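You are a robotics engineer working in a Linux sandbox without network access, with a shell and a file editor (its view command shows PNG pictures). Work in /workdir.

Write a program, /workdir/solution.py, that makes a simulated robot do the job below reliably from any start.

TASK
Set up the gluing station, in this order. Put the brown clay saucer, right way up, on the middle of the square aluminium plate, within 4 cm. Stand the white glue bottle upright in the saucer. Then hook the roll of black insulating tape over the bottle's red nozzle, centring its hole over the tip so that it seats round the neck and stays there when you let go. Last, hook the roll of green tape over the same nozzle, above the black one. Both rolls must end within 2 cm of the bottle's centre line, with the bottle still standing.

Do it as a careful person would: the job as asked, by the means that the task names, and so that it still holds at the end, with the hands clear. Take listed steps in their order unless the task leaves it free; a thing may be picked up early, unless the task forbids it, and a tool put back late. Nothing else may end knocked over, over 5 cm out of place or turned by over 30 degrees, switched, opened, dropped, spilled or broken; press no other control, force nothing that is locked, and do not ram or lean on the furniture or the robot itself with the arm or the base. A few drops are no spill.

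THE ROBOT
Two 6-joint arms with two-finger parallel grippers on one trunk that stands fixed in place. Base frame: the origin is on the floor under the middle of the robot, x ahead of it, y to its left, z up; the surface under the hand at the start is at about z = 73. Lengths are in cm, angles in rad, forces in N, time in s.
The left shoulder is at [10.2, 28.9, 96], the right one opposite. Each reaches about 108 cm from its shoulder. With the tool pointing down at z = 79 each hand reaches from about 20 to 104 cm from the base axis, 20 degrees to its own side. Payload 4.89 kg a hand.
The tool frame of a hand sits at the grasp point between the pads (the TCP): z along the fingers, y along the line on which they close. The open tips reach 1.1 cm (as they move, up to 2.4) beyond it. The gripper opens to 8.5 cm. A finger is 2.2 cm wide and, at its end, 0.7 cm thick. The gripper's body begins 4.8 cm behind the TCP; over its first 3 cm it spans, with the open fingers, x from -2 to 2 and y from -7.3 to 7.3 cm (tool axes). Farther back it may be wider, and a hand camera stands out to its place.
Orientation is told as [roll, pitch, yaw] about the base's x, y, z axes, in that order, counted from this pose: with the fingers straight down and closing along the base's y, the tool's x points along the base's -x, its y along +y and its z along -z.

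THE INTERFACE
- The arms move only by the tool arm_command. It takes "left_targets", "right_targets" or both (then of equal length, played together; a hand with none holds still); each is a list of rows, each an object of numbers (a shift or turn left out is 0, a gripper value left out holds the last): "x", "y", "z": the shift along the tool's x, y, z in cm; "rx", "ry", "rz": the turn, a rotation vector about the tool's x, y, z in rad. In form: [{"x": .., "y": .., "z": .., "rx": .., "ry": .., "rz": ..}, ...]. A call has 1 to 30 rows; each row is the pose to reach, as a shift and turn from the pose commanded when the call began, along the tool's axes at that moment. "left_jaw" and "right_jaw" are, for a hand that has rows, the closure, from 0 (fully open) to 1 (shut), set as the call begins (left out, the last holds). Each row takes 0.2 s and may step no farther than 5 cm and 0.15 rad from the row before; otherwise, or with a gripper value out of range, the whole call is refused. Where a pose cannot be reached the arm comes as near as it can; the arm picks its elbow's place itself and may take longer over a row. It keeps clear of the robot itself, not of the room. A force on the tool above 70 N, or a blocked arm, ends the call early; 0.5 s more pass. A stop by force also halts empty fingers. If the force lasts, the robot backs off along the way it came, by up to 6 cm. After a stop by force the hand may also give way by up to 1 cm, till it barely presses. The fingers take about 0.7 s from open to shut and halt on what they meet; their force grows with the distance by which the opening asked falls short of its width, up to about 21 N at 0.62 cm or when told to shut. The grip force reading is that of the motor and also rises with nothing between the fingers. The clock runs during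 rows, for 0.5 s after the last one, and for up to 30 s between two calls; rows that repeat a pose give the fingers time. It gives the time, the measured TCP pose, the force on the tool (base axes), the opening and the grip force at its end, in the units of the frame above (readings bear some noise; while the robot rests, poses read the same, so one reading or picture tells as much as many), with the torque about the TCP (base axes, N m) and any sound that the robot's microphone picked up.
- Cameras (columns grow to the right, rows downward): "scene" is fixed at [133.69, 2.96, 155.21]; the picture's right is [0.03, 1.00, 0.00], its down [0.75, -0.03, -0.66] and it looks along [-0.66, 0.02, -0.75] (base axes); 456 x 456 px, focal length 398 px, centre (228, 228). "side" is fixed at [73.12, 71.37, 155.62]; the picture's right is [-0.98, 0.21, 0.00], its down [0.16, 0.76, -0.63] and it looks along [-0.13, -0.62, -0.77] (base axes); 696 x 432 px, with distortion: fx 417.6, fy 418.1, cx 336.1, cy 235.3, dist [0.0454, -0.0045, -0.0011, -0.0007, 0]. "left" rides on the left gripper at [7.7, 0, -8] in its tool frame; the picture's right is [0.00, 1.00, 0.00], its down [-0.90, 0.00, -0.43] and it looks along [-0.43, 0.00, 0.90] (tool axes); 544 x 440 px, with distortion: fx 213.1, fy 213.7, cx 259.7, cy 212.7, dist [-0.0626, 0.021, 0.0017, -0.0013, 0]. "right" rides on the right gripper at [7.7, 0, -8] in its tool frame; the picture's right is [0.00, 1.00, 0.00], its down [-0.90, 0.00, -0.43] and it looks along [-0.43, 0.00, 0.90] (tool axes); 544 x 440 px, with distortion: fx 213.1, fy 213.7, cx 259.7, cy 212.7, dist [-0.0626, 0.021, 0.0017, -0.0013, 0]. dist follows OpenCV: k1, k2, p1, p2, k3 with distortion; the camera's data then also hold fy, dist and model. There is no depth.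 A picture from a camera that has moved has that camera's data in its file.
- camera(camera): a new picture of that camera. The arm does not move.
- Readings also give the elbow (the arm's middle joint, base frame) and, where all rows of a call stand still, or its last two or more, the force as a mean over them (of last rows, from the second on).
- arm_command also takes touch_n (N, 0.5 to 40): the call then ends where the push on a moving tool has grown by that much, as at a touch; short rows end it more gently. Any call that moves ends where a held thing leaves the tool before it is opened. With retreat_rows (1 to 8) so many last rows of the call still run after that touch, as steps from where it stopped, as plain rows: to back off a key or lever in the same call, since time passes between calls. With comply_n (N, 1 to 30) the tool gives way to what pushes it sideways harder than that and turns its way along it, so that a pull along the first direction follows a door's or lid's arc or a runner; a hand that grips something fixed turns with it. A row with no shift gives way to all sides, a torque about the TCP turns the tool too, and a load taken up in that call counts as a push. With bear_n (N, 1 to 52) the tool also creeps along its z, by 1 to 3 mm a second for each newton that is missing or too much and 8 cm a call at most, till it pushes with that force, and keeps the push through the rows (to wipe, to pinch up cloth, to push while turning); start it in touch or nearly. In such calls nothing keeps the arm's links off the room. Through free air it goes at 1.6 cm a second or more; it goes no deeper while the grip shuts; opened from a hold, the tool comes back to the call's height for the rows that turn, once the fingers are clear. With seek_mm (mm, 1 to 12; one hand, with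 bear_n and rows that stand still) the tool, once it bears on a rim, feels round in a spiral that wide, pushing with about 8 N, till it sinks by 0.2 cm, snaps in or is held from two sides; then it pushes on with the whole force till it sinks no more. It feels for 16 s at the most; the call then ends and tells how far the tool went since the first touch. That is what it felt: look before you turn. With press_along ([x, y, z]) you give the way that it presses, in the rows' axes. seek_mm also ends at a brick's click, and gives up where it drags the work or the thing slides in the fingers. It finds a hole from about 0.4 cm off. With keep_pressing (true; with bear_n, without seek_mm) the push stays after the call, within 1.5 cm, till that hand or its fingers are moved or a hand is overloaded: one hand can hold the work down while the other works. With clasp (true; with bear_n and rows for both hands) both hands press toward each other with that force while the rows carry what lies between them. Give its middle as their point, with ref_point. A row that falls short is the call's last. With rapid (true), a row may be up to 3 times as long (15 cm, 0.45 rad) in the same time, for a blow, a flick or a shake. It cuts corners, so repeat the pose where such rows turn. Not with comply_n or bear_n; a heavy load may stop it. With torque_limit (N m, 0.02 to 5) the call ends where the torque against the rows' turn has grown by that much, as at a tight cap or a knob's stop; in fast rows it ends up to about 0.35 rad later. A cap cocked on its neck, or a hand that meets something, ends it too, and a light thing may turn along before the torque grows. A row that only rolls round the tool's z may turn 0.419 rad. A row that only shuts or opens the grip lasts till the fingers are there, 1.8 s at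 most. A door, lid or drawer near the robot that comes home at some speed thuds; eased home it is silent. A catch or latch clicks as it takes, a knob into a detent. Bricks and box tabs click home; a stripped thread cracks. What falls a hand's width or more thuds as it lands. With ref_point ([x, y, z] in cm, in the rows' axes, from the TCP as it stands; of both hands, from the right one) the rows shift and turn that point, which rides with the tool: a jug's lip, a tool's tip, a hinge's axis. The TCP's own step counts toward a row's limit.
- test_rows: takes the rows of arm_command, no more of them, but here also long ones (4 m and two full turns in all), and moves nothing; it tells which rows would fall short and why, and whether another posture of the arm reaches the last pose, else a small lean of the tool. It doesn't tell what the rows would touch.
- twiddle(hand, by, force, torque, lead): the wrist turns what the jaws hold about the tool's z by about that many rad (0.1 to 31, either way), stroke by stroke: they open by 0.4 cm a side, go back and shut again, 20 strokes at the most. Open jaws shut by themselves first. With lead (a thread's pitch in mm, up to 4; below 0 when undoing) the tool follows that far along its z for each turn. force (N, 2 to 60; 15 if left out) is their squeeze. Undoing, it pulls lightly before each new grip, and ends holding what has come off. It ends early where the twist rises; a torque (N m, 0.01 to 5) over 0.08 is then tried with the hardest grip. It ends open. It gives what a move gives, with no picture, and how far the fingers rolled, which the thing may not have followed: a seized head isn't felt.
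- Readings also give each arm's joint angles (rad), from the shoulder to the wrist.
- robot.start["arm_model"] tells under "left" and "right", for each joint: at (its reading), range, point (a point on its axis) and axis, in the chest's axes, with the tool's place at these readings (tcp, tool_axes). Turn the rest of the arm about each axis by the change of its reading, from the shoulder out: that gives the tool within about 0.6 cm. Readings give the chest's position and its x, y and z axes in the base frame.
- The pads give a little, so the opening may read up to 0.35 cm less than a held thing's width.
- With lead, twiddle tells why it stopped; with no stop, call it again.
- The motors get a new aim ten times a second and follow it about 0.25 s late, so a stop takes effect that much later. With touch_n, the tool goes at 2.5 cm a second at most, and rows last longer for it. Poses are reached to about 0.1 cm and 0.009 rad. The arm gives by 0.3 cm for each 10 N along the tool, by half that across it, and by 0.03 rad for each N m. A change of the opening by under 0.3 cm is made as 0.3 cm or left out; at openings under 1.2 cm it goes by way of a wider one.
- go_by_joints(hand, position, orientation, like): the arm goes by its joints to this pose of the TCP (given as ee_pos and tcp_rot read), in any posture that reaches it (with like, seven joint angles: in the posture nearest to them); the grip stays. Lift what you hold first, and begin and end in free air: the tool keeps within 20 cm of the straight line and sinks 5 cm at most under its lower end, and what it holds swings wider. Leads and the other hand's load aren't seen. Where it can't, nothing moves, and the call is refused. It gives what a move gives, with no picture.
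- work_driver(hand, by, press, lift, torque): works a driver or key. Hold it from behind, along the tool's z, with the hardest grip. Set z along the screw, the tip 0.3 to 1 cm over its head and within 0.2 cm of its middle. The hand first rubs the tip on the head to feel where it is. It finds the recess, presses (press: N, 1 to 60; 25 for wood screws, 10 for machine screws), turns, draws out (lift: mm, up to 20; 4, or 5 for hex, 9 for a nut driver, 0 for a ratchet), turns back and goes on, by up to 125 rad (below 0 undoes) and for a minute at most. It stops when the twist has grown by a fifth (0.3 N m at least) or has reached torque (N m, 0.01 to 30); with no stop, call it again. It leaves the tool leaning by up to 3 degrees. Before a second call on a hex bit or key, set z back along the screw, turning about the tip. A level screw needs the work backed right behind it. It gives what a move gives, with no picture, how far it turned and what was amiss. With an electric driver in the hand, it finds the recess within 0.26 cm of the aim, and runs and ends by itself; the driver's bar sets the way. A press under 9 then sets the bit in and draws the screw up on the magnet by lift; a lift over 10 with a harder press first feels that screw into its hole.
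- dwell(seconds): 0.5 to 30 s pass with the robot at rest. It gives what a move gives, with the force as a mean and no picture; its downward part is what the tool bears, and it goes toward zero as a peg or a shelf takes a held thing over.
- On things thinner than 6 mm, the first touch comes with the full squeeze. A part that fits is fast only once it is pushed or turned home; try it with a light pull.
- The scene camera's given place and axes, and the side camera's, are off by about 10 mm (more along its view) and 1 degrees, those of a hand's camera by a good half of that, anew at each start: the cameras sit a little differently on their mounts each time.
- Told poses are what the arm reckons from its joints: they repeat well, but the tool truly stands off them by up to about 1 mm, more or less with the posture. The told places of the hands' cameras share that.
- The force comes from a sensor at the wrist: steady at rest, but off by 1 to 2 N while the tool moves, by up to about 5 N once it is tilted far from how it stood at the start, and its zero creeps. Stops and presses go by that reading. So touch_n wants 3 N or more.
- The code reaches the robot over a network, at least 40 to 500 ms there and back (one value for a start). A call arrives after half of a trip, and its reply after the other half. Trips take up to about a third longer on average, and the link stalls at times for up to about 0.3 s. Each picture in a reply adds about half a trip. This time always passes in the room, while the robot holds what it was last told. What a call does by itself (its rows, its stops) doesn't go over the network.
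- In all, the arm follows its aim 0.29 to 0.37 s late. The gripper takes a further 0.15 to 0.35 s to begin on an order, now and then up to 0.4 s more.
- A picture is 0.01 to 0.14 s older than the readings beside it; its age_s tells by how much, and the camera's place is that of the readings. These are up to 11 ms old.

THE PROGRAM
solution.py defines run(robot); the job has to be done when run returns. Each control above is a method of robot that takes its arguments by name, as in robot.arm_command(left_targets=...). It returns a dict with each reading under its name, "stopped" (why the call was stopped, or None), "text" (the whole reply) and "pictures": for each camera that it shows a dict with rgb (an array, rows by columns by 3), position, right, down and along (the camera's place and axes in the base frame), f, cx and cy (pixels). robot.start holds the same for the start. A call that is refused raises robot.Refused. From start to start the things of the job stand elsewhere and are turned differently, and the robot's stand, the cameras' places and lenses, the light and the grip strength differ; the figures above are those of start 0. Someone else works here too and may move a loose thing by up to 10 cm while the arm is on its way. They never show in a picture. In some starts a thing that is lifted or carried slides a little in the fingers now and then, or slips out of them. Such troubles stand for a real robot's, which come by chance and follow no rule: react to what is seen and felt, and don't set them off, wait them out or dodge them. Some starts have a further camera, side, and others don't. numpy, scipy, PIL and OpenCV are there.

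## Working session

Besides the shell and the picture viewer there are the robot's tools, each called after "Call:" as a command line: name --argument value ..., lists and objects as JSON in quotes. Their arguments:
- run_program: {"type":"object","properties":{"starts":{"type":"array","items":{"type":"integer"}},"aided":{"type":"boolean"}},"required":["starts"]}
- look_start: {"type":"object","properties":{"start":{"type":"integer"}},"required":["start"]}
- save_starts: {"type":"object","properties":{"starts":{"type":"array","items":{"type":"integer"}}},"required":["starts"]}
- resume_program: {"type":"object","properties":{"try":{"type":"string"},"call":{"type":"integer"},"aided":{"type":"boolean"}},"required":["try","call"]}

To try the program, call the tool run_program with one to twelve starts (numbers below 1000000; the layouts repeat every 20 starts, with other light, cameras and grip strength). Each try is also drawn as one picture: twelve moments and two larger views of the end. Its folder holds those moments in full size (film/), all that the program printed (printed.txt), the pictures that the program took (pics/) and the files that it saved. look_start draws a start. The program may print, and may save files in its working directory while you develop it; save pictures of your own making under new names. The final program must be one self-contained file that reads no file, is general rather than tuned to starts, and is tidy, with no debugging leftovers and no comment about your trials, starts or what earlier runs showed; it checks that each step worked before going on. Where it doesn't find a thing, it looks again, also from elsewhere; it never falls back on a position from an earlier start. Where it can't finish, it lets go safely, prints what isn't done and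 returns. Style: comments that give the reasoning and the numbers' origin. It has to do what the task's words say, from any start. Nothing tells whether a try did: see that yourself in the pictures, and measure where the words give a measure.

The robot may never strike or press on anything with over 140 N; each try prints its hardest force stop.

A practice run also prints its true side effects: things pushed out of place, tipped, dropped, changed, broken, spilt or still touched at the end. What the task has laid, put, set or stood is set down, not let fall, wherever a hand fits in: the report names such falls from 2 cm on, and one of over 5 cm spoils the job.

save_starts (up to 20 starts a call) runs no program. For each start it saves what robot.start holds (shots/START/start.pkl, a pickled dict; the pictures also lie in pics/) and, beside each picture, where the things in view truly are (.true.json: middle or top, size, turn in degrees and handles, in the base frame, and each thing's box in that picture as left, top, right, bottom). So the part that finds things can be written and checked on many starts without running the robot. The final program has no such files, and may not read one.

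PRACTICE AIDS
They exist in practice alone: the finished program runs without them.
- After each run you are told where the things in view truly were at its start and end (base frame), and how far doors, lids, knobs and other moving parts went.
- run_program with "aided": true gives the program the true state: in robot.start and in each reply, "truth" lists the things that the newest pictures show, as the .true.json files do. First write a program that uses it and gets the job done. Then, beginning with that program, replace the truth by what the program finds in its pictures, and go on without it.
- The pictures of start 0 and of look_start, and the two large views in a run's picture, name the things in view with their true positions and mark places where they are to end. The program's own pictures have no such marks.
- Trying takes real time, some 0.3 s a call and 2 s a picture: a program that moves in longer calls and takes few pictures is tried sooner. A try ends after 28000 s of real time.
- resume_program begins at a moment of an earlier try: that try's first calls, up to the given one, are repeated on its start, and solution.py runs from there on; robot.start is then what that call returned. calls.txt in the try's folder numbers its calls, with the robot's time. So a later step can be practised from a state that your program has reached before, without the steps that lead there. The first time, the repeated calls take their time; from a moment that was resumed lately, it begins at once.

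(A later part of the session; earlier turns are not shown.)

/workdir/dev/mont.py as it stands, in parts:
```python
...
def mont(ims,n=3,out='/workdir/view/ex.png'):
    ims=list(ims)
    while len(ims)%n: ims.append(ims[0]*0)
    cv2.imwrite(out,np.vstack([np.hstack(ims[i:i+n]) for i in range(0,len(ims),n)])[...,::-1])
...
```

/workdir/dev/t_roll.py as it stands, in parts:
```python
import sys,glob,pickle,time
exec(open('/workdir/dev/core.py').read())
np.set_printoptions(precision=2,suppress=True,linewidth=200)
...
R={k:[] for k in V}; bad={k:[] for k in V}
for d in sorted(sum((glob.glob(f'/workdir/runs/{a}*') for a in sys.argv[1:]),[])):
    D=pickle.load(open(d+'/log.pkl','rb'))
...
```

Call:
run_program --starts '[100,101,102,103,104,105,106,107,108,109]'

```text
start 100: the program ran to its end; ended at 176 s after 94 calls; force stops 0; side effects: none; picture: runs/016_start100/film.png
truly, at the start (base frame, cm): clay saucer middle [78.8, 23.0, 74.2], turned 7.0 degrees; aluminium base plate top [89.1, 0.4, 74.3], turned 0.0 degrees; glue bottle middle [63.3, 36.1, 81.7], turned -119.0 degrees; plant saucer top [78.8, 23.0, 73.5], turned 7.0 degrees; insulating tape middle [62.2, 46.0, 73.9], turned 106.0 degrees; insulating tape middle [75.3, -30.5, 73.9], turned 148.0 degrees; force sensor middle [65.1, -15.4, 75.5], turned 10.0 degrees; adapter flange middle [59.1, -21.6, 74.0], turned 0.0 degrees
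truly, at the end (base frame, cm): clay saucer middle [88.6, 0.3, 75.5], turned -14.0 degrees; aluminium base plate top [89.1, 0.4, 74.3], turned 0.0 degrees; glue bottle middle [88.5, 0.3, 83.5], turned -140.0 degrees; plant saucer top [88.6, 0.3, 74.8], turned -14.0 degrees; insulating tape middle [88.5, 0.3, 87.8], turned 79.0 degrees; insulating tape middle [88.5, 0.3, 89.7], turned 176.0 degrees; short wooden stick middle [72.5, -39.7, 73.3], turned to 0.0 degrees (shut 0.0, open 100.0); short wooden stick middle [75.8, -44.8, 73.3], turned to 0.0 degrees (shut 0.0, open 100.0); short wooden stick middle [79.0, -49.8, 73.3], turned -57.0 degrees; adapter flange middle [59.1, -21.6, 74.0], turned 0.0 degrees; thumb nut middle [63.9, -22.6, 73.5], turned 0.0 degrees; short wooden stick middle [82.3, -54.8, 73.3], turned to -0.0 degrees (shut 0.0, open 100.0); long wooden stick middle [93.5, -72.8, 103.8], turned 0.0 degrees; force sensor middle [65.1, -15.4, 75.5], turned 10.0 degrees; long wooden stick middle [93.5, -72.8, 98.2], turned to -0.0 degrees (shut 0.0, open 100.0); short wooden stick middle [85.5, -59.9, 73.3], turned to -0.0 degrees (shut 0.0, open 100.0)
truly, parts that move: sensor case lid turns from 0 (shut) to 105 (open) degrees: -0 at the start, -0 to -0 on the way, -0 at the end; short wooden stick turns from 0 (shut) to 100 (open) degrees: 0 at the start, 0 to 0 on the way, 0 at the end; short wooden stick turns from 0 (shut) to 100 (open) degrees: 0 at the start, 0 to 0 on the way, 0 at the end; short wooden stick turns from 0 (shut) to 100 (open) degrees: -0 at the start, -0 to -0 on the way, -0 at the end; short wooden stick turns from 0 (shut) to 100 (open) degrees: -0 at the start, -0 to -0 on the way, -0 at the end; long wooden stick turns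 from 0 (shut) to 100 (open) degrees: -0 at the start, -0 to -0 on the way, -0 at the end
The gluing station is set up.

start 101: the program ran to its end; ended at 219 s after 117 calls; force stops 0; side effects: none; picture: runs/016_start101/film.png
truly, at the start (base frame, cm): clay saucer middle [70.0, 3.6, 74.2], turned -40.0 degrees; aluminium base plate top [94.1, 0.4, 74.3], turned 0.0 degrees; glue bottle middle [83.7, 22.0, 81.7], turned -121.0 degrees; plant saucer top [70.0, 3.6, 73.5], turned -40.0 degrees; insulating tape middle [80.1, 37.6, 73.9], turned 14.0 degrees; insulating tape middle [94.1, -42.0, 73.9], turned 174.0 degrees; adapter flange middle [64.1, -21.6, 74.0], turned 0.0 degrees; force sensor middle [70.1, -15.4, 75.5], turned 10.0 degrees; thumb nut middle [68.9, -22.6, 73.5], turned 0.0 degrees; short wooden stick middle [77.5, -39.7, 73.3], turned to 0.0 degrees (shut 0.0, open 100.0); short wooden stick middle [80.8, -44.8, 73.3], turned to 0.0 degrees (shut 0.0, open 100.0)
truly, at the end (base frame, cm): clay saucer middle [94.3, 0.2, 75.5], turned -44.0 degrees; aluminium base plate top [94.1, 0.4, 74.3], turned 0.0 degrees; glue bottle middle [94.5, 0.1, 83.5], turned -132.0 degrees; plant saucer top [94.3, 0.2, 74.8], turned -44.0 degrees; insulating tape middle [94.5, 0.1, 87.8], turned 0.0 degrees; insulating tape middle [94.5, 0.1, 89.7], turned -160.0 degrees; short wooden stick middle [77.5, -39.7, 73.3], turned to 0.0 degrees (shut 0.0, open 100.0); short wooden stick middle [80.8, -44.8, 73.3], turned to 0.0 degrees (shut 0.0, open 100.0); adapter flange middle [64.1, -21.6, 74.0], turned 0.0 degrees; short wooden stick middle [84.0, -49.8, 73.3], turned -57.0 degrees; thumb nut middle [68.9, -22.6, 73.5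], turned 0.0 degrees; short wooden stick middle [87.3, -54.8, 73.3], turned to -0.0 degrees (shut 0.0, open 100.0); force sensor middle [70.1, -15.4, 75.5], turned 10.0 degrees
truly, parts that move: short wooden stick turns from 0 (shut) to 100 (open) degrees: 0 at the start, 0 to 0 on the way, 0 at the end; short wooden stick turns from 0 (shut) to 100 (open) degrees: 0 at the start, 0 to 0 on the way, 0 at the end; short wooden stick turns from 0 (shut) to 100 (open) degrees: -0 at the start, -0 to -0 on the way, -0 at the end; short wooden stick turns from 0 (shut) to 100 (open) degrees: -0 at the start, -0 to -0 on the way, -0 at the end; sensor case lid turns from 0 (shut) to 105 (open) degrees: -0 at the start, -0 to -0 on the way, -0 at the end; long wooden stick turns from 0 (shut) to 100 (open) degrees: -0 at the start, -0 to -0 on the way, -0 at the end; long wooden stick turns from 0 (shut) to 100 (open) degrees: -0 at the start, -0 to -0 on the way, -0 at the end; long wooden stick turns from 0 (shut) to 100 (open) degrees: -0 at the start, -0 to -0 on the way, -0 at the end
The black roll: it is not where it was.
The gluing station is set up.

start 102: the program ran to its end; ended at 185 s after 93 calls; force stops 0; side effects: none; picture: runs/016_start102/film.png
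truly, at the start (base frame, cm): clay saucer middle [52.8, 0.2, 74.2], turned 88.0 degrees; aluminium base plate top [84.1, 0.4, 74.3], turned 0.0 degrees; glue bottle middle [75.0, 23.9, 81.7], turned -152.0 degrees; plant saucer top [52.8, 0.2, 73.5], turned 88.0 degrees; insulating tape middle [52.0, 34.8, 73.9], turned 7.0 degrees; insulating tape middle [71.8, -38.0, 73.9], turned 103.0 degrees; force sensor middle [60.1, -15.4, 75.5], turned 10.0 degrees; adapter flange middle [54.1, -21.6, 74.0], turned 0.0 degrees; thumb nut middle [58.9, -22.6, 73.5], turned 0.0 degrees
truly, at the end (base frame, cm): clay saucer middle [83.9, 0.6, 75.5], turned 151.0 degrees; aluminium base plate top [84.1, 0.4, 74.3], turned 0.0 degrees; glue bottle middle [83.9, 1.0, 83.5], turned -165.0 degrees; plant saucer top [83.9, 0.6, 74.8], turned 151.0 degrees; insulating tape middle [83.9, 1.0, 87.8], turned -23.0 degrees; insulating tape middle [83.9, 1.0, 89.7], turned 128.0 degrees; short wooden stick middle [67.5, -39.7, 73.3], turned to 0.0 degrees (shut 0.0, open 100.0); short wooden stick middle [70.8, -44.8, 73.3], turned to 0.0 degrees (shut 0.0, open 100.0); short wooden stick middle [74.0, -49.8, 73.3], turned -57.0 degrees; short wooden stick middle [77.3, -54.8, 73.3], turned to -0.0 degrees (shut 0.0, open 100.0); long wooden stick middle [88.5, -72.8, 98.2], turned to -0.0 degrees (shut 0.0, open 100.0); thumb nut middle [58.9, -22.6, 73.5], turned 0.0 degrees; adapter flange middle [54.1, -21.6, 74.0], turned 0.0 degrees; short wooden stick middle [80.5, -59.9, 73.3], turned to -0.0 degrees (shut 0.0, open 100.0); long wooden stick middle [88.5, -72.8, 92.6], turned to -0.0 degrees (shut 0.0, open 100.0); vice handle middle [80.1, -70.6, 78.0], turned to 708.4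 degrees (shut 0.0, open 4368.0)
truly, parts that move: sensor case lid turns from 0 (shut) to 105 (open) degrees: -0 at the start, -0 to -0 on the way, -0 at the end; short wooden stick turns from 0 (shut) to 100 (open) degrees: 0 at the start, 0 to 0 on the way, 0 at the end; short wooden stick turns from 0 (shut) to 100 (open) degrees: 0 at the start, 0 to 0 on the way, 0 at the end; short wooden stick turns from 0 (shut) to 100 (open) degrees: -0 at the start, -0 to -0 on the way, -0 at the end; short wooden stick turns from 0 (shut) to 100 (open) degrees: -0 at the start, -0 to -0 on the way, -0 at the end; vice handle turns from 0 (shut) to 4368 (open) degrees: 708.4 at the start, 708.4 to 708.4 on the way, 708.4 at the end; long wooden stick turns from 0 (shut) to 100 (open) degrees: -0 at the start, -0 to -0 on the way, -0 at the end; long wooden stick turns from 0 (shut) to 100 (open) degrees: -0 at the start, -0 to -0 on the way, -0 at the end
The gluing station is set up.

start 103: the program ran to its end; ended at 181 s after 99 calls; force stops 0; side effects: none; picture: runs/016_start103/film.png
truly, at the start (base frame, cm): clay saucer middle [65.5, 11.6, 74.2], turned 38.0 degrees; aluminium base plate top [94.1, 5.4, 74.3], turned 0.0 degrees; glue bottle middle [84.9, 35.3, 81.7], turned -70.0 degrees; plant saucer top [65.5, 11.6, 73.5], turned 38.0 degrees; insulating tape middle [77.7, 44.8, 73.9], turned 44.0 degrees; insulating tape middle [65.5, -34.1, 73.9], turned -17.0 degrees; adapter flange middle [64.1, -16.6, 74.0], turned 0.0 degrees; force sensor middle [70.1, -10.4, 75.5], turned 10.0 degrees; thumb nut middle [68.9, -17.6, 73.5], turned 0.0 degrees; short wooden stick middle [77.5, -34.7, 73.3], turned to 0.0 degrees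 (shut 0.0, open 100.0)
truly, at the end (base frame, cm): clay saucer middle [94.0, 5.6, 75.5], turned 5.0 degrees; aluminium base plate top [94.1, 5.4, 74.3], turned 0.0 degrees; glue bottle middle [94.1, 5.6, 83.5], turned -87.0 degrees; plant saucer top [94.0, 5.6, 74.8], turned 5.0 degrees; insulating tape middle [94.1, 5.6, 87.8], turned 22.0 degrees; insulating tape middle [94.1, 5.6, 89.7], turned 4.0 degrees; short wooden stick middle [77.5, -34.7, 73.3], turned to 0.0 degrees (shut 0.0, open 100.0); short wooden stick middle [80.8, -39.8, 73.3], turned to 0.0 degrees (shut 0.0, open 100.0); short wooden stick middle [84.0, -44.8, 73.3], turned -57.0 degrees; short wooden stick middle [87.3, -49.8, 73.3], turned to -0.0 degrees (shut 0.0, open 100.0); adapter flange middle [64.1, -16.6, 74.0], turned 0.0 degrees; long wooden stick middle [98.5, -67.8, 103.8], turned 0.0 degrees; thumb nut middle [68.9, -17.6, 73.5], turned 0.0 degrees; long wooden stick middle [98.5, -67.8, 98.2], turned to -0.0 degrees (shut 0.0, open 100.0)
truly, parts that move: short wooden stick turns from 0 (shut) to 100 (open) degrees: 0 at the start, 0 to 0 on the way, 0 at the end; short wooden stick turns from 0 (shut) to 100 (open) degrees: 0 at the start, 0 to 0 on the way, 0 at the end; short wooden stick turns from 0 (shut) to 100 (open) degrees: 0 at the start, 0 to 0 on the way, 0 at the end; short wooden stick turns from 0 (shut) to 100 (open) degrees: -0 at the start, -0 to -0 on the way, -0 at the end; short wooden stick turns from 0 (shut) to 100 (open) degrees: -0 at the start, -0 to -0 on the way, -0 at the end; long wooden stick turns from 0 (shut) to 100 (open) degrees: -0 at the start, -0 to -0 on the way, -0 at the end; sensor case lid turns from 0 (shut) to 105 (open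) degrees: -0 at the start, -0 to -0 on the way, -0 at the end; vice handle turns from 0 (shut) to 4368 (open) degrees: 708.4 at the start, 708.4 to 708.4 on the way, 708.4 at the end
The gluing station is set up.

start 104: the program ran to its end; ended at 224 s after 115 calls; force stops 0; side effects: none; picture: runs/016_start104/film.png
truly, at the start (base frame, cm): clay saucer middle [74.0, 11.3, 74.2], turned 11.0 degrees; aluminium base plate top [94.1, 5.4, 74.3], turned 0.0 degrees; glue bottle middle [93.7, 28.9, 81.7], turned 105.0 degrees; plant saucer top [74.0, 11.3, 73.5], turned 11.0 degrees; insulating tape middle [72.8, 38.0, 73.9], turned -22.0 degrees; insulating tape middle [73.0, -31.0, 73.9], turned 133.0 degrees; adapter flange middle [64.1, -16.6, 74.0], turned 0.0 degrees; force sensor middle [70.1, -10.4, 75.5], turned 10.0 degrees; thumb nut middle [68.9, -17.6, 73.5], turned 0.0 degrees
truly, at the end (base frame, cm): clay saucer middle [94.2, 5.9, 75.5], turned 16.0 degrees; aluminium base plate top [94.1, 5.4, 74.3], turned 0.0 degrees; glue bottle middle [94.2, 6.0, 83.5], turned 92.0 degrees; plant saucer top [94.2, 5.9, 74.8], turned 16.0 degrees; insulating tape middle [94.2, 6.0, 87.8], turned -42.0 degrees; insulating tape middle [94.3, 6.0, 89.7], turned 153.0 degrees; short wooden stick middle [77.7, -34.8, 73.3], turned to 0.0 degrees (shut 0.0, open 100.0); short wooden stick middle [80.9, -39.8, 73.3], turned to 0.0 degrees (shut 0.0, open 100.0); short wooden stick middle [84.1, -44.9, 73.3], turned -57.0 degrees; short wooden stick middle [87.4, -49.9, 73.3], turned to -0.0 degrees (shut 0.0, open 100.0); adapter flange middle [64.1, -16.6, 74.0], turned 0.0 degrees; thumb nut middle [68.9, -17.6, 73.5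], turned 0.0 degrees; long wooden stick middle [98.5, -67.8, 103.8], turned 0.0 degrees; long wooden stick middle [98.5, -67.8, 98.2], turned to -0.0 degrees (shut 0.0, open 100.0)
truly, parts that move: short wooden stick turns from 0 (shut) to 100 (open) degrees: 0 at the start, 0 to 0 on the way, 0 at the end; short wooden stick turns from 0 (shut) to 100 (open) degrees: 0 at the start, 0 to 0 on the way, 0 at the end; short wooden stick turns from 0 (shut) to 100 (open) degrees: -0 at the start, -0 to -0 on the way, -0 at the end; short wooden stick turns from 0 (shut) to 100 (open) degrees: -0 at the start, -0 to -0 on the way, -0 at the end; vice handle turns from 0 (shut) to 4368 (open) degrees: 708.4 at the start, 708.4 to 708.4 on the way, 708.4 at the end; long wooden stick turns from 0 (shut) to 100 (open) degrees: -0 at the start, -0 to -0 on the way, -0 at the end; sensor case lid turns from 0 (shut) to 105 (open) degrees: -0 at the start, -0 to -0 on the way, -0 at the end; vice jaw slides from 0 (shut) to 36 (open) mm: 5.9 at the start, 5.9 to 5.9 on the way, 5.9 at the end
The black roll: it is not where it was.
The gluing station is set up.

start 105: the program ran to its end; ended at 277 s after 141 calls; force stops 0; side effects: none; picture: runs/016_start105/film.png
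truly, at the start (base frame, cm): clay saucer middle [72.9, 1.2, 74.2], turned -161.0 degrees; aluminium base plate top [94.1, 0.4, 74.3], turned 0.0 degrees; glue bottle middle [97.4, 44.4, 81.7], turned 8.0 degrees; plant saucer top [72.9, 1.2, 73.5], turned -161.0 degrees; insulating tape middle [72.4, 29.4, 73.9], turned 144.0 degrees; insulating tape middle [100.3, -35.7, 73.9], turned 68.0 degrees; adapter flange middle [64.1, -21.6, 74.0], turned 0.0 degrees; force sensor middle [70.1, -15.4, 75.5], turned 10.0 degrees; thumb nut middle [68.9, -22.6, 73.5], turned 0.0 degrees
truly, at the end (base frame, cm): clay saucer middle [94.4, 0.7, 75.5], turned -174.0 degrees; aluminium base plate top [94.1, 0.4, 74.3], turned 0.0 degrees; glue bottle middle [94.3, 0.6, 83.5], turned 13.0 degrees; plant saucer top [94.4, 0.7, 74.8], turned -174.0 degrees; insulating tape middle [94.3, 0.6, 87.8], turned 127.0 degrees; insulating tape middle [94.3, 0.6, 89.7], turned 90.0 degrees; short wooden stick middle [77.5, -39.7, 73.3], turned to 0.0 degrees (shut 0.0, open 100.0); short wooden stick middle [80.8, -44.8, 73.3], turned to 0.0 degrees (shut 0.0, open 100.0); adapter flange middle [64.1, -21.6, 74.0], turned 0.0 degrees; short wooden stick middle [84.0, -49.8, 73.3], turned -57.0 degrees; thumb nut middle [68.9, -22.6, 73.5], turned 0.0 degrees; short wooden stick middle [87.3, -54.8, 73.3], turned to -0.0 degrees (shut 0.0, open 100.0); force sensor middle [70.1, -15.4, 75.5], turned 10.0 degrees
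truly, parts that move: short wooden stick turns from 0 (shut) to 100 (open) degrees: 0 at the start, 0 to 0 on the way, 0 at the end; short wooden stick turns from 0 (shut) to 100 (open) degrees: 0 at the start, 0 to 0 on the way, 0 at the end; short wooden stick turns from 0 (shut) to 100 (open) degrees: -0 at the start, -0 to -0 on the way, -0 at the end; short wooden stick turns from 0 (shut) to 100 (open) degrees: -0 at the start, -0 to -0 on the way, -0 at the end; sensor case lid turns from 0 (shut) to 105 (open) degrees: -0 at the start, -0 to -0 on the way, -0 at the end; long wooden stick turns from 0 (shut) to 100 (open) degrees: -0 at the start, -0 to -0 on the way, -0 at the end; vice jaw slides from 0 (shut) to 36 (open) mm: 5.9 at the start, 5.9 to 5.9 on the way, 5.9 at the end; long wooden stick turns from 0 (shut) to 100 (open) degrees: -0 at the start, -0 to -0 on the way, -0 at the end
The glue bottle: it slipped out of the fingers.
The gluing station is set up.

start 106: the program ran to its end; ended at 213 s after 101 calls; force stops 0; side effects: none; picture: runs/016_start106/film.png
truly, at the start (base frame, cm): clay saucer middle [62.6, -5.0, 74.2], turned 3.0 degrees; aluminium base plate top [84.1, -4.6, 74.3], turned 0.0 degrees; glue bottle middle [59.5, 37.6, 81.7], turned -63.0 degrees; plant saucer top [62.6, -5.0, 73.5], turned 3.0 degrees; insulating tape middle [76.4, 40.4, 73.9], turned -122.0 degrees; insulating tape middle [83.0, -37.3, 73.9], turned 31.0 degrees; force sensor middle [60.1, -20.4, 75.5], turned 10.0 degrees; adapter flange middle [54.1, -26.6, 74.0], turned 0.0 degrees; thumb nut middle [58.9, -27.6, 73.5], turned 0.0 degrees
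truly, at the end (base frame, cm): clay saucer middle [84.1, -4.4, 75.5], turned 10.0 degrees; aluminium base plate top [84.1, -4.6, 74.3], turned 0.0 degrees; glue bottle middle [83.8, -4.4, 83.5], turned -89.0 degrees; plant saucer top [84.1, -4.4, 74.8], turned 10.0 degrees; insulating tape middle [83.8, -4.4, 87.8], turned -153.0 degrees; insulating tape middle [83.8, -4.4, 89.7], turned 74.0 degrees; short wooden stick middle [67.5, -44.7, 73.3], turned to 0.0 degrees (shut 0.0, open 100.0); short wooden stick middle [70.8, -49.8, 73.3], turned to 0.0 degrees (shut 0.0, open 100.0); short wooden stick middle [74.0, -54.8, 73.3], turned -57.0 degrees; thumb nut middle [58.9, -27.6, 73.5], turned 0.0 degrees; adapter flange middle [54.1, -26.6, 74.0], turned 0.0 degrees; short wooden stick middle [77.3, -59.8, 73.3], turned to -0.0 degrees (shut 0.0, open 100.0); force sensor middle [60.1, -20.4, 75.5], turned 10.0 degrees; long wooden stick middle [88.5, -77.8, 103.8], turned 0.0 degrees; short wooden stick middle [80.5, -64.9, 73.3], turned to -0.0 degrees (shut 0.0, open 100.0); long wooden stick middle [88.5, -77.8, 98.2], turned to -0.0 degrees (shut 0.0, open 100.0)
truly, parts that move: sensor case lid turns from 0 (shut) to 105 (open) degrees: -0 at the start, -0 to -0 on the way, -0 at the end; short wooden stick turns from 0 (shut) to 100 (open) degrees: 0 at the start, 0 to 0 on the way, 0 at the end; short wooden stick turns from 0 (shut) to 100 (open) degrees: 0 at the start, 0 to 0 on the way, 0 at the end; short wooden stick turns from 0 (shut) to 100 (open) degrees: -0 at the start, -0 to -0 on the way, -0 at the end; short wooden stick turns from 0 (shut) to 100 (open) degrees: -0 at the start, -0 to -0 on the way, -0 at the end; long wooden stick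 turns from 0 (shut) to 100 (open) degrees: -0 at the start, -0 to -0 on the way, -0 at the end
The gluing station is set up.

start 107: the program ran to its end; ended at 257 s after 134 calls; force stops 0; side effects: none; picture: runs/016_start107/film.png
truly, at the start (base frame, cm): clay saucer middle [66.2, 26.2, 74.2], turned 7.0 degrees; aluminium base plate top [89.1, -4.6, 74.3], turned 0.0 degrees; glue bottle middle [94.0, 42.7, 81.7], turned -65.0 degrees; plant saucer top [66.2, 26.2, 73.5], turned 7.0 degrees; insulating tape middle [73.5, 41.2, 73.9], turned -44.0 degrees; insulating tape middle [68.2, -8.0, 73.9], turned -37.0 degrees; force sensor middle [65.1, -20.4, 75.5], turned 10.0 degrees; adapter flange middle [59.1, -26.6, 74.0], turned 0.0 degrees; thumb nut middle [63.9, -27.6, 73.5], turned 0.0 degrees
truly, at the end (base frame, cm): clay saucer middle [88.9, -4.8, 75.5], turned -12.0 degrees; aluminium base plate top [89.1, -4.6, 74.3], turned 0.0 degrees; glue bottle middle [88.7, -4.6, 83.5], turned -94.0 degrees; plant saucer top [88.9, -4.8, 74.8], turned -12.0 degrees; insulating tape middle [88.7, -4.6, 87.8], turned -72.0 degrees; insulating tape middle [88.7, -4.6, 89.7], turned -32.0 degrees; short wooden stick middle [72.5, -44.7, 73.3], turned to 0.0 degrees (shut 0.0, open 100.0); short wooden stick middle [75.8, -49.8, 73.3], turned to 0.0 degrees (shut 0.0, open 100.0); adapter flange middle [59.1, -26.6, 74.0], turned 0.0 degrees; thumb nut middle [63.9, -27.6, 73.5], turned 0.0 degrees; short wooden stick middle [79.0, -54.8, 73.3], turned -57.0 degrees; force sensor middle [65.1, -20.4, 75.5], turned 10.0 degrees; short wooden stick middle [82.3, -59.8, 73.3], turned to -0.0 degrees (shut 0.0, open 100.0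)
truly, parts that move: sensor case lid turns from 0 (shut) to 105 (open) degrees: -0 at the start, -0 to -0 on the way, -0 at the end; short wooden stick turns from 0 (shut) to 100 (open) degrees: 0 at the start, 0 to 0 on the way, 0 at the end; short wooden stick turns from 0 (shut) to 100 (open) degrees: 0 at the start, 0 to 0 on the way, 0 at the end; short wooden stick turns from 0 (shut) to 100 (open) degrees: -0 at the start, -0 to -0 on the way, -0 at the end; short wooden stick turns from 0 (shut) to 100 (open) degrees: -0 at the start, -0 to -0 on the way, -0 at the end
The black roll: it slipped out of the fingers.
The black roll: it is not where it was.
The gluing station is set up.

start 108: the program ran to its end; ended at 207 s after 115 calls; force stops 0; side effects: none; picture: runs/016_start108/film.png
truly, at the start (base frame, cm): clay saucer middle [58.3, 5.6, 74.2], turned 105.0 degrees; aluminium base plate top [84.1, 0.4, 74.3], turned 0.0 degrees; glue bottle middle [74.2, 23.1, 81.7], turned -160.0 degrees; plant saucer top [58.3, 5.6, 73.5], turned 105.0 degrees; insulating tape middle [58.4, 33.6, 73.9], turned -178.0 degrees; insulating tape middle [73.8, -20.5, 73.9], turned -2.0 degrees; force sensor middle [60.1, -15.4, 75.5], turned 10.0 degrees; thumb nut middle [58.9, -22.6, 73.5], turned 0.0 degrees; adapter flange middle [54.1, -21.6, 74.0], turned 0.0 degrees; short wooden stick middle [67.5, -39.7, 73.3], turned to 0.0 degrees (shut 0.0, open 100.0); short wooden stick middle [70.8, -44.8, 73.3], turned to 0.0 degrees (shut 0.0, open 100.0); short wooden stick middle [74.0, -49.8, 73.3], turned -57.0 degrees
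truly, at the end (base frame, cm): clay saucer middle [83.9, 0.4, 75.5], turned 68.0 degrees; aluminium base plate top [84.1, 0.4, 74.3], turned 0.0 degrees; glue bottle middle [83.9, 0.7, 83.5], turned -172.0 degrees; plant saucer top [83.9, 0.4, 74.8], turned 68.0 degrees; insulating tape middle [83.9, 0.6, 87.8], turned 167.0 degrees; insulating tape middle [83.9, 0.7, 89.7], turned 15.0 degrees; short wooden stick middle [67.5, -39.7, 73.3], turned to 0.0 degrees (shut 0.0, open 100.0); short wooden stick middle [70.8, -44.8, 73.3], turned to 0.0 degrees (shut 0.0, open 100.0); short wooden stick middle [74.0, -49.8, 73.3], turned -57.0 degrees; short wooden stick middle [77.3, -54.8, 73.3], turned to -0.0 degrees (shut 0.0, open 100.0); thumb nut middle [58.9, -22.6, 73.5], turned 0.0 degrees; long wooden stick middle [88.5, -72.8, 98.2], turned to -0.0 degrees (shut 0.0, open 100.0); adapter flange middle [54.1, -21.6, 74.0], turned 0.0 degrees; short wooden stick middle [80.5, -59.9, 73.3], turned to -0.0 degrees (shut 0.0, open 100.0); long wooden stick middle [88.5, -72.8, 92.6], turned to -0.0 degrees (shut 0.0, open 100.0); vice handle middle [80.1, -70.6, 78.0], turned to 708.4 degrees (shut 0.0, open 4368.0)
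truly, parts that move: short wooden stick turns from 0 (shut) to 100 (open) degrees: 0 at the start, 0 to 0 on the way, 0 at the end; short wooden stick turns from 0 (shut) to 100 (open) degrees: 0 at the start, 0 to 0 on the way, 0 at the end; sensor case lid turns from 0 (shut) to 105 (open) degrees: -0 at the start, -0 to -0 on the way, -0 at the end; short wooden stick turns from 0 (shut) to 100 (open) degrees: -0 at the start, -0 to -0 on the way, -0 at the end; short wooden stick turns from 0 (shut) to 100 (open) degrees: -0 at the start, -0 to -0 on the way, -0 at the end; long wooden stick turns from 0 (shut) to 100 (open) degrees: -0 at the start, -0 to -0 on the way, -0 at the end; long wooden stick turns from 0 (shut) to 100 (open) degrees: -0 at the start, -0 to -0 on the way, -0 at the end; vice handle turns from 0 (shut) to 4368 (open) degrees: 708.4 at the start, 708.4 to 708.4 on the way, 708.4 at the end
The green roll: it is not where it was.
The gluing station is set up.

start 109: the program ran to its end; ended at 192 s after 96 calls; force stops 0; side effects: none; picture: runs/016_start109/film.png
truly, at the start (base frame, cm): clay saucer middle [63.2, 10.3, 74.2], turned -42.0 degrees; aluminium base plate top [89.1, 0.4, 74.3], turned 0.0 degrees; glue bottle middle [75.9, 37.3, 81.7], turned 98.0 degrees; plant saucer top [63.2, 10.3, 73.5], turned -42.0 degrees; insulating tape middle [69.6, 54.5, 73.9], turned 143.0 degrees; insulating tape middle [76.3, -23.2, 73.9], turned -75.0 degrees; force sensor middle [65.1, -15.4, 75.5], turned 10.0 degrees; adapter flange middle [59.1, -21.6, 74.0], turned 0.0 degrees; thumb nut middle [63.9, -22.6, 73.5], turned 0.0 degrees
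truly, at the end (base frame, cm): clay saucer middle [88.9, 0.2, 75.5], turned -40.0 degrees; aluminium base plate top [89.1, 0.4, 74.3], turned 0.0 degrees; glue bottle middle [88.8, 0.2, 83.5], turned 74.0 degrees; plant saucer top [88.9, 0.2, 74.8], turned -40.0 degrees; insulating tape middle [88.8, 0.2, 87.8], turned 106.0 degrees; insulating tape middle [88.7, 0.2, 89.7], turned -93.0 degrees; short wooden stick middle [72.5, -39.7, 73.3], turned to 0.0 degrees (shut 0.0, open 100.0); short wooden stick middle [75.8, -44.8, 73.3], turned to 0.0 degrees (shut 0.0, open 100.0); short wooden stick middle [79.0, -49.8, 73.3], turned -57.0 degrees; adapter flange middle [59.1, -21.6, 74.0], turned 0.0 degrees; thumb nut middle [63.9, -22.6, 73.5], turned 0.0 degrees; short wooden stick middle [82.3, -54.8, 73.3], turned to -0.0 degrees (shut 0.0, open 100.0); force sensor middle [65.1, -15.4, 75.5], turned 10.0 degrees; long wooden stick middle [93.5, -72.8, 98.2], turned to -0.0 degrees (shut 0.0, open 100.0); short wooden stick middle [85.5, -59.9, 73.3], turned to -0.0 degrees (shut 0.0, open 100.0); vice handle middle [85.1, -70.6, 78.0], turned to 708.4 degrees (shut 0.0, open 4368.0)
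truly, parts that move: sensor case lid turns from 0 (shut) to 105 (open) degrees: -0 at the start, -0 to -0 on the way, -0 at the end; short wooden stick turns from 0 (shut) to 100 (open) degrees: 0 at the start, 0 to 0 on the way, 0 at the end; short wooden stick turns from 0 (shut) to 100 (open) degrees: 0 at the start, 0 to 0 on the way, 0 at the end; short wooden stick turns from 0 (shut) to 100 (open) degrees: -0 at the start, -0 to -0 on the way, -0 at the end; short wooden stick turns from 0 (shut) to 100 (open) degrees: -0 at the start, -0 to -0 on the way, -0 at the end; vice handle turns from 0 (shut) to 4368 (open) degrees: 708.4 at the start, 708.4 to 708.4 on the way, 708.4 at the end; long wooden stick turns from 0 (shut) to 100 (open) degrees: -0 at the start, -0 to -0 on the way, -0 at the end
The gluing station is set up.
```

View /workdir/runs/016_start105/film.png

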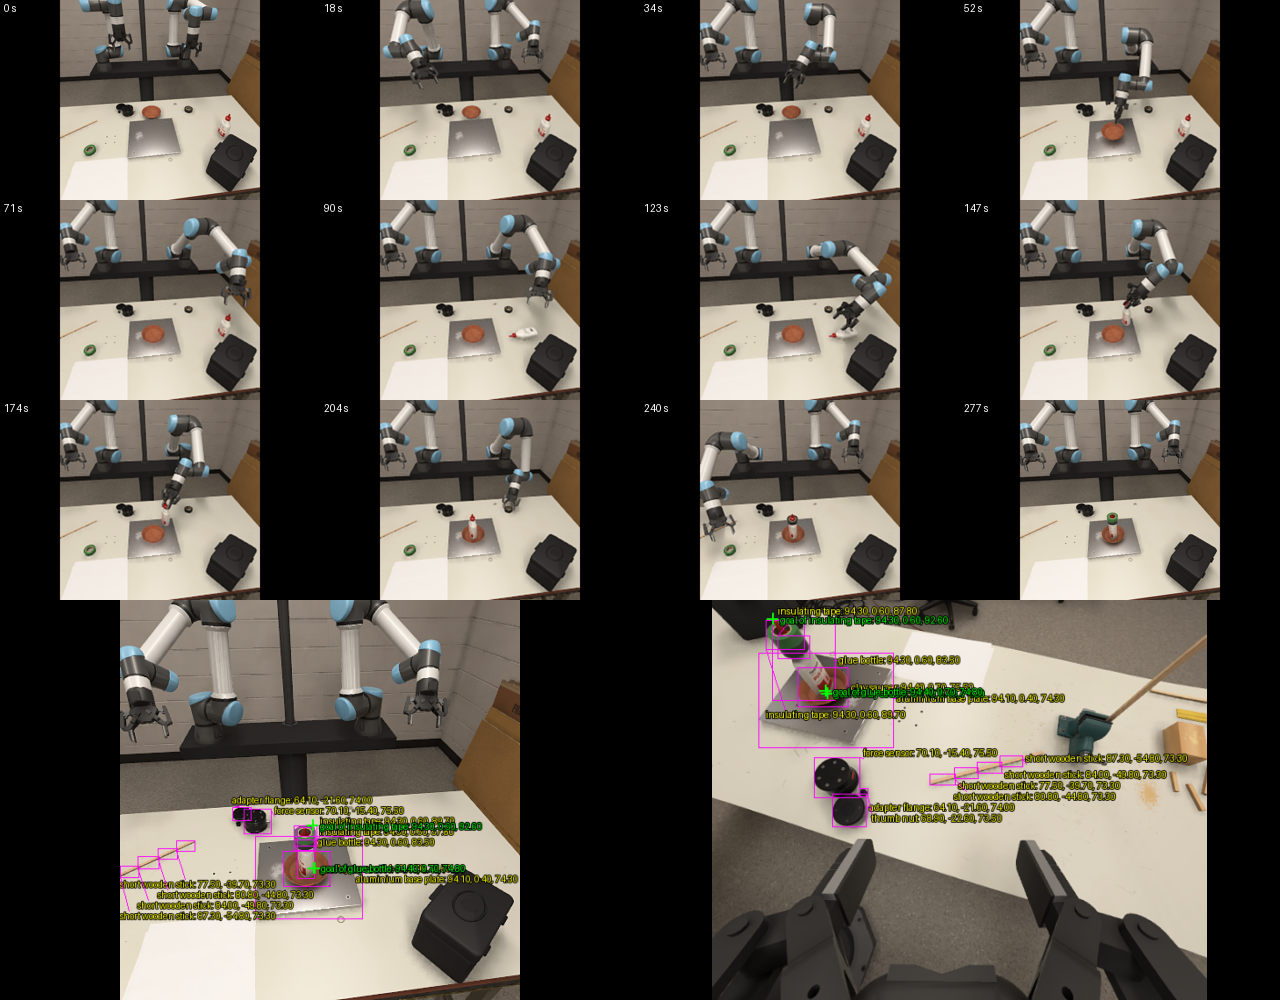

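View /workdir/runs/016_start107/film.png

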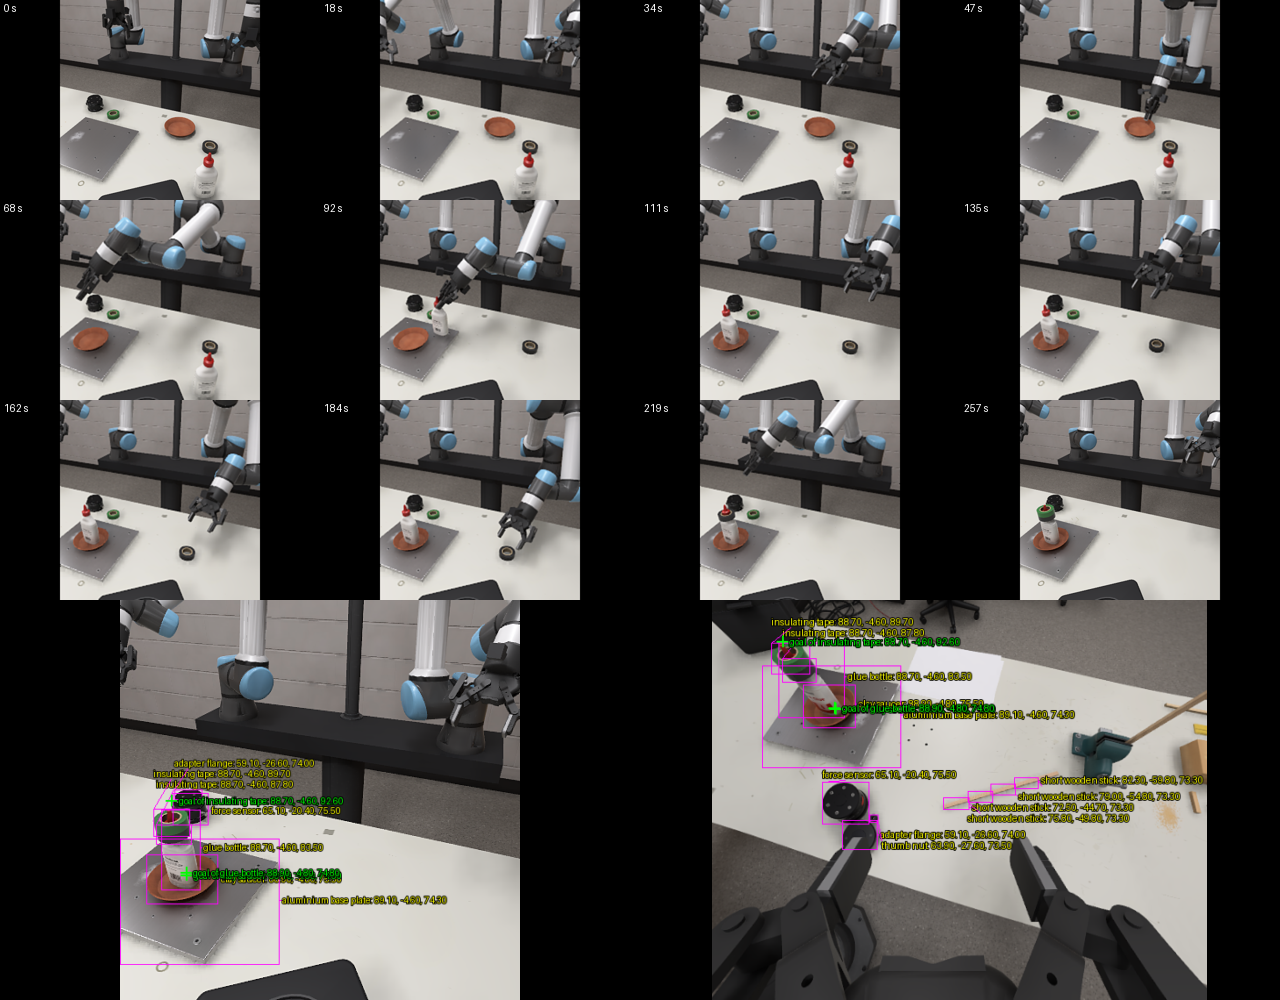

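```bash
cd /workdir/runs; ls 016_start105 016_start105/film; ls 016_start105/pics | head -80; cat ../dev/mont.py
```

```text
016_start105:
calls.txt
film
film.png
pics
printed.txt
solution.py

016_start105/film:
00_0s.png
01_18s.png
02_34s.png
03_52s.png
04_71s.png
05_90s.png
06_123s.png
07_147s.png
08_174s.png
09_204s.png
10_240s.png
11_277s.png
000_left.json
000_left.png
000_right.json
000_right.png
000_scene.json
000_scene.png
000_side.json
000_side.png
004_left.json
004_left.png
006_left.json
006_left.png
012_right.json
012_right.png
014_right.json
014_right.png
017_scene.json
017_scene.png
018_side.json
018_side.png
021_left.json
021_left.png
023_left.json
023_left.png
026_left.json
026_left.png
028_left.json
028_left.png
041_left.json
041_left.png
043_left.json
043_left.png
046_left.json
046_left.png
048_left.json
048_left.png
050_left.json
050_left.png
053_left.json
053_left.png
062_left.json
062_left.png
064_left.json
064_left.png
067_left.json
067_left.png
069_left.json
069_left.png
072_left.json
072_left.png
074_left.json
074_left.png
076_left.json
076_left.png
079_left.json
079_left.png
098_left.json
098_left.png
100_left.json
100_left.png
103_left.json
103_left.png
105_left.json
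105_left.png
107_left.json
107_left.png
111_left.json
111_left.png
120_left.json
120_left.png
122_left.json
122_left.png
125_left.json
125_left.png
127_left.json
127_left.png
129_left.json
129_left.png
133_left.json
133_left.png
import pickle,cv2,numpy as np,sys,glob
def mont(ims,n=3,out='/workdir/view/ex.png'):
    ims=list(ims)
    while len(ims)%n: ims.append(ims[0]*0)
    cv2.imwrite(out,np.vstack([np.hstack(ims[i:i+n]) for i in range(0,len(ims),n)])[...,::-1])
if __name__=='__main__':
    L=pickle.load(open(glob.glob(f'/workdir/runs/{sys.argv[1]}*/log.pkl')[0],'rb'))
    ims=[]
    for l in L:
        if len(sys.argv)>2 and l['tag'] not in sys.argv[2:]: continue
        im=l['pic']['rgb'].copy(); cv2.putText(im,l['tag'],(5,20),0,0.6,(255,255,0),2); ims.append(im)
    mont(ims)
```

```bash
cd /workdir; cat > dev/ends.py <<'E'
import sys,glob,cv2,numpy as np
sys.path.insert(0,'/workdir/dev')
from mont import mont
ims=[]
for d in sorted(sum((glob.glob(f'/workdir/runs/{a}*') for a in sys.argv[1:]),[])):
    im=cv2.imread(sorted(glob.glob(d+'/film/*.png'))[-1])[...,::-1].astype(np.float32)
    r,g,b=np.moveaxis(im,-1,0)
    m=((r-g)/(r+10)>0.3)&((g-b)/(r-b+10)>0.1)&(r>90)
    m=cv2.blur(m.astype(np.float32),(25,25)); m[:,int(m.shape[1]*0.85):]=0
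    y,x=np.unravel_index(m.argmax(),m.shape)
    p=cv2.copyMakeBorder(im.astype(np.uint8),120,120,120,120,cv2.BORDER_CONSTANT)
    c=cv2.resize(p[y+120-100:y+120+50,x+120-60:x+120+60],(256,320),interpolation=cv2.INTER_CUBIC).copy()
    cv2.putText(c,d.split('start')[-1],(5,22),0,0.7,(255,255,0),2); ims.append(c)
mont(ims,5,'/workdir/view/ends.png')
E
python3 dev/ends.py 016
```

```text
/workdir/dev/ends.py:8: RuntimeWarning: divide by zero encountered in divide
  m=((r-g)/(r+10)>0.3)&((g-b)/(r-b+10)>0.1)&(r>90)
/workdir/dev/ends.py:8: RuntimeWarning: invalid value encountered in divide
  m=((r-g)/(r+10)>0.3)&((g-b)/(r-b+10)>0.1)&(r>90)
```

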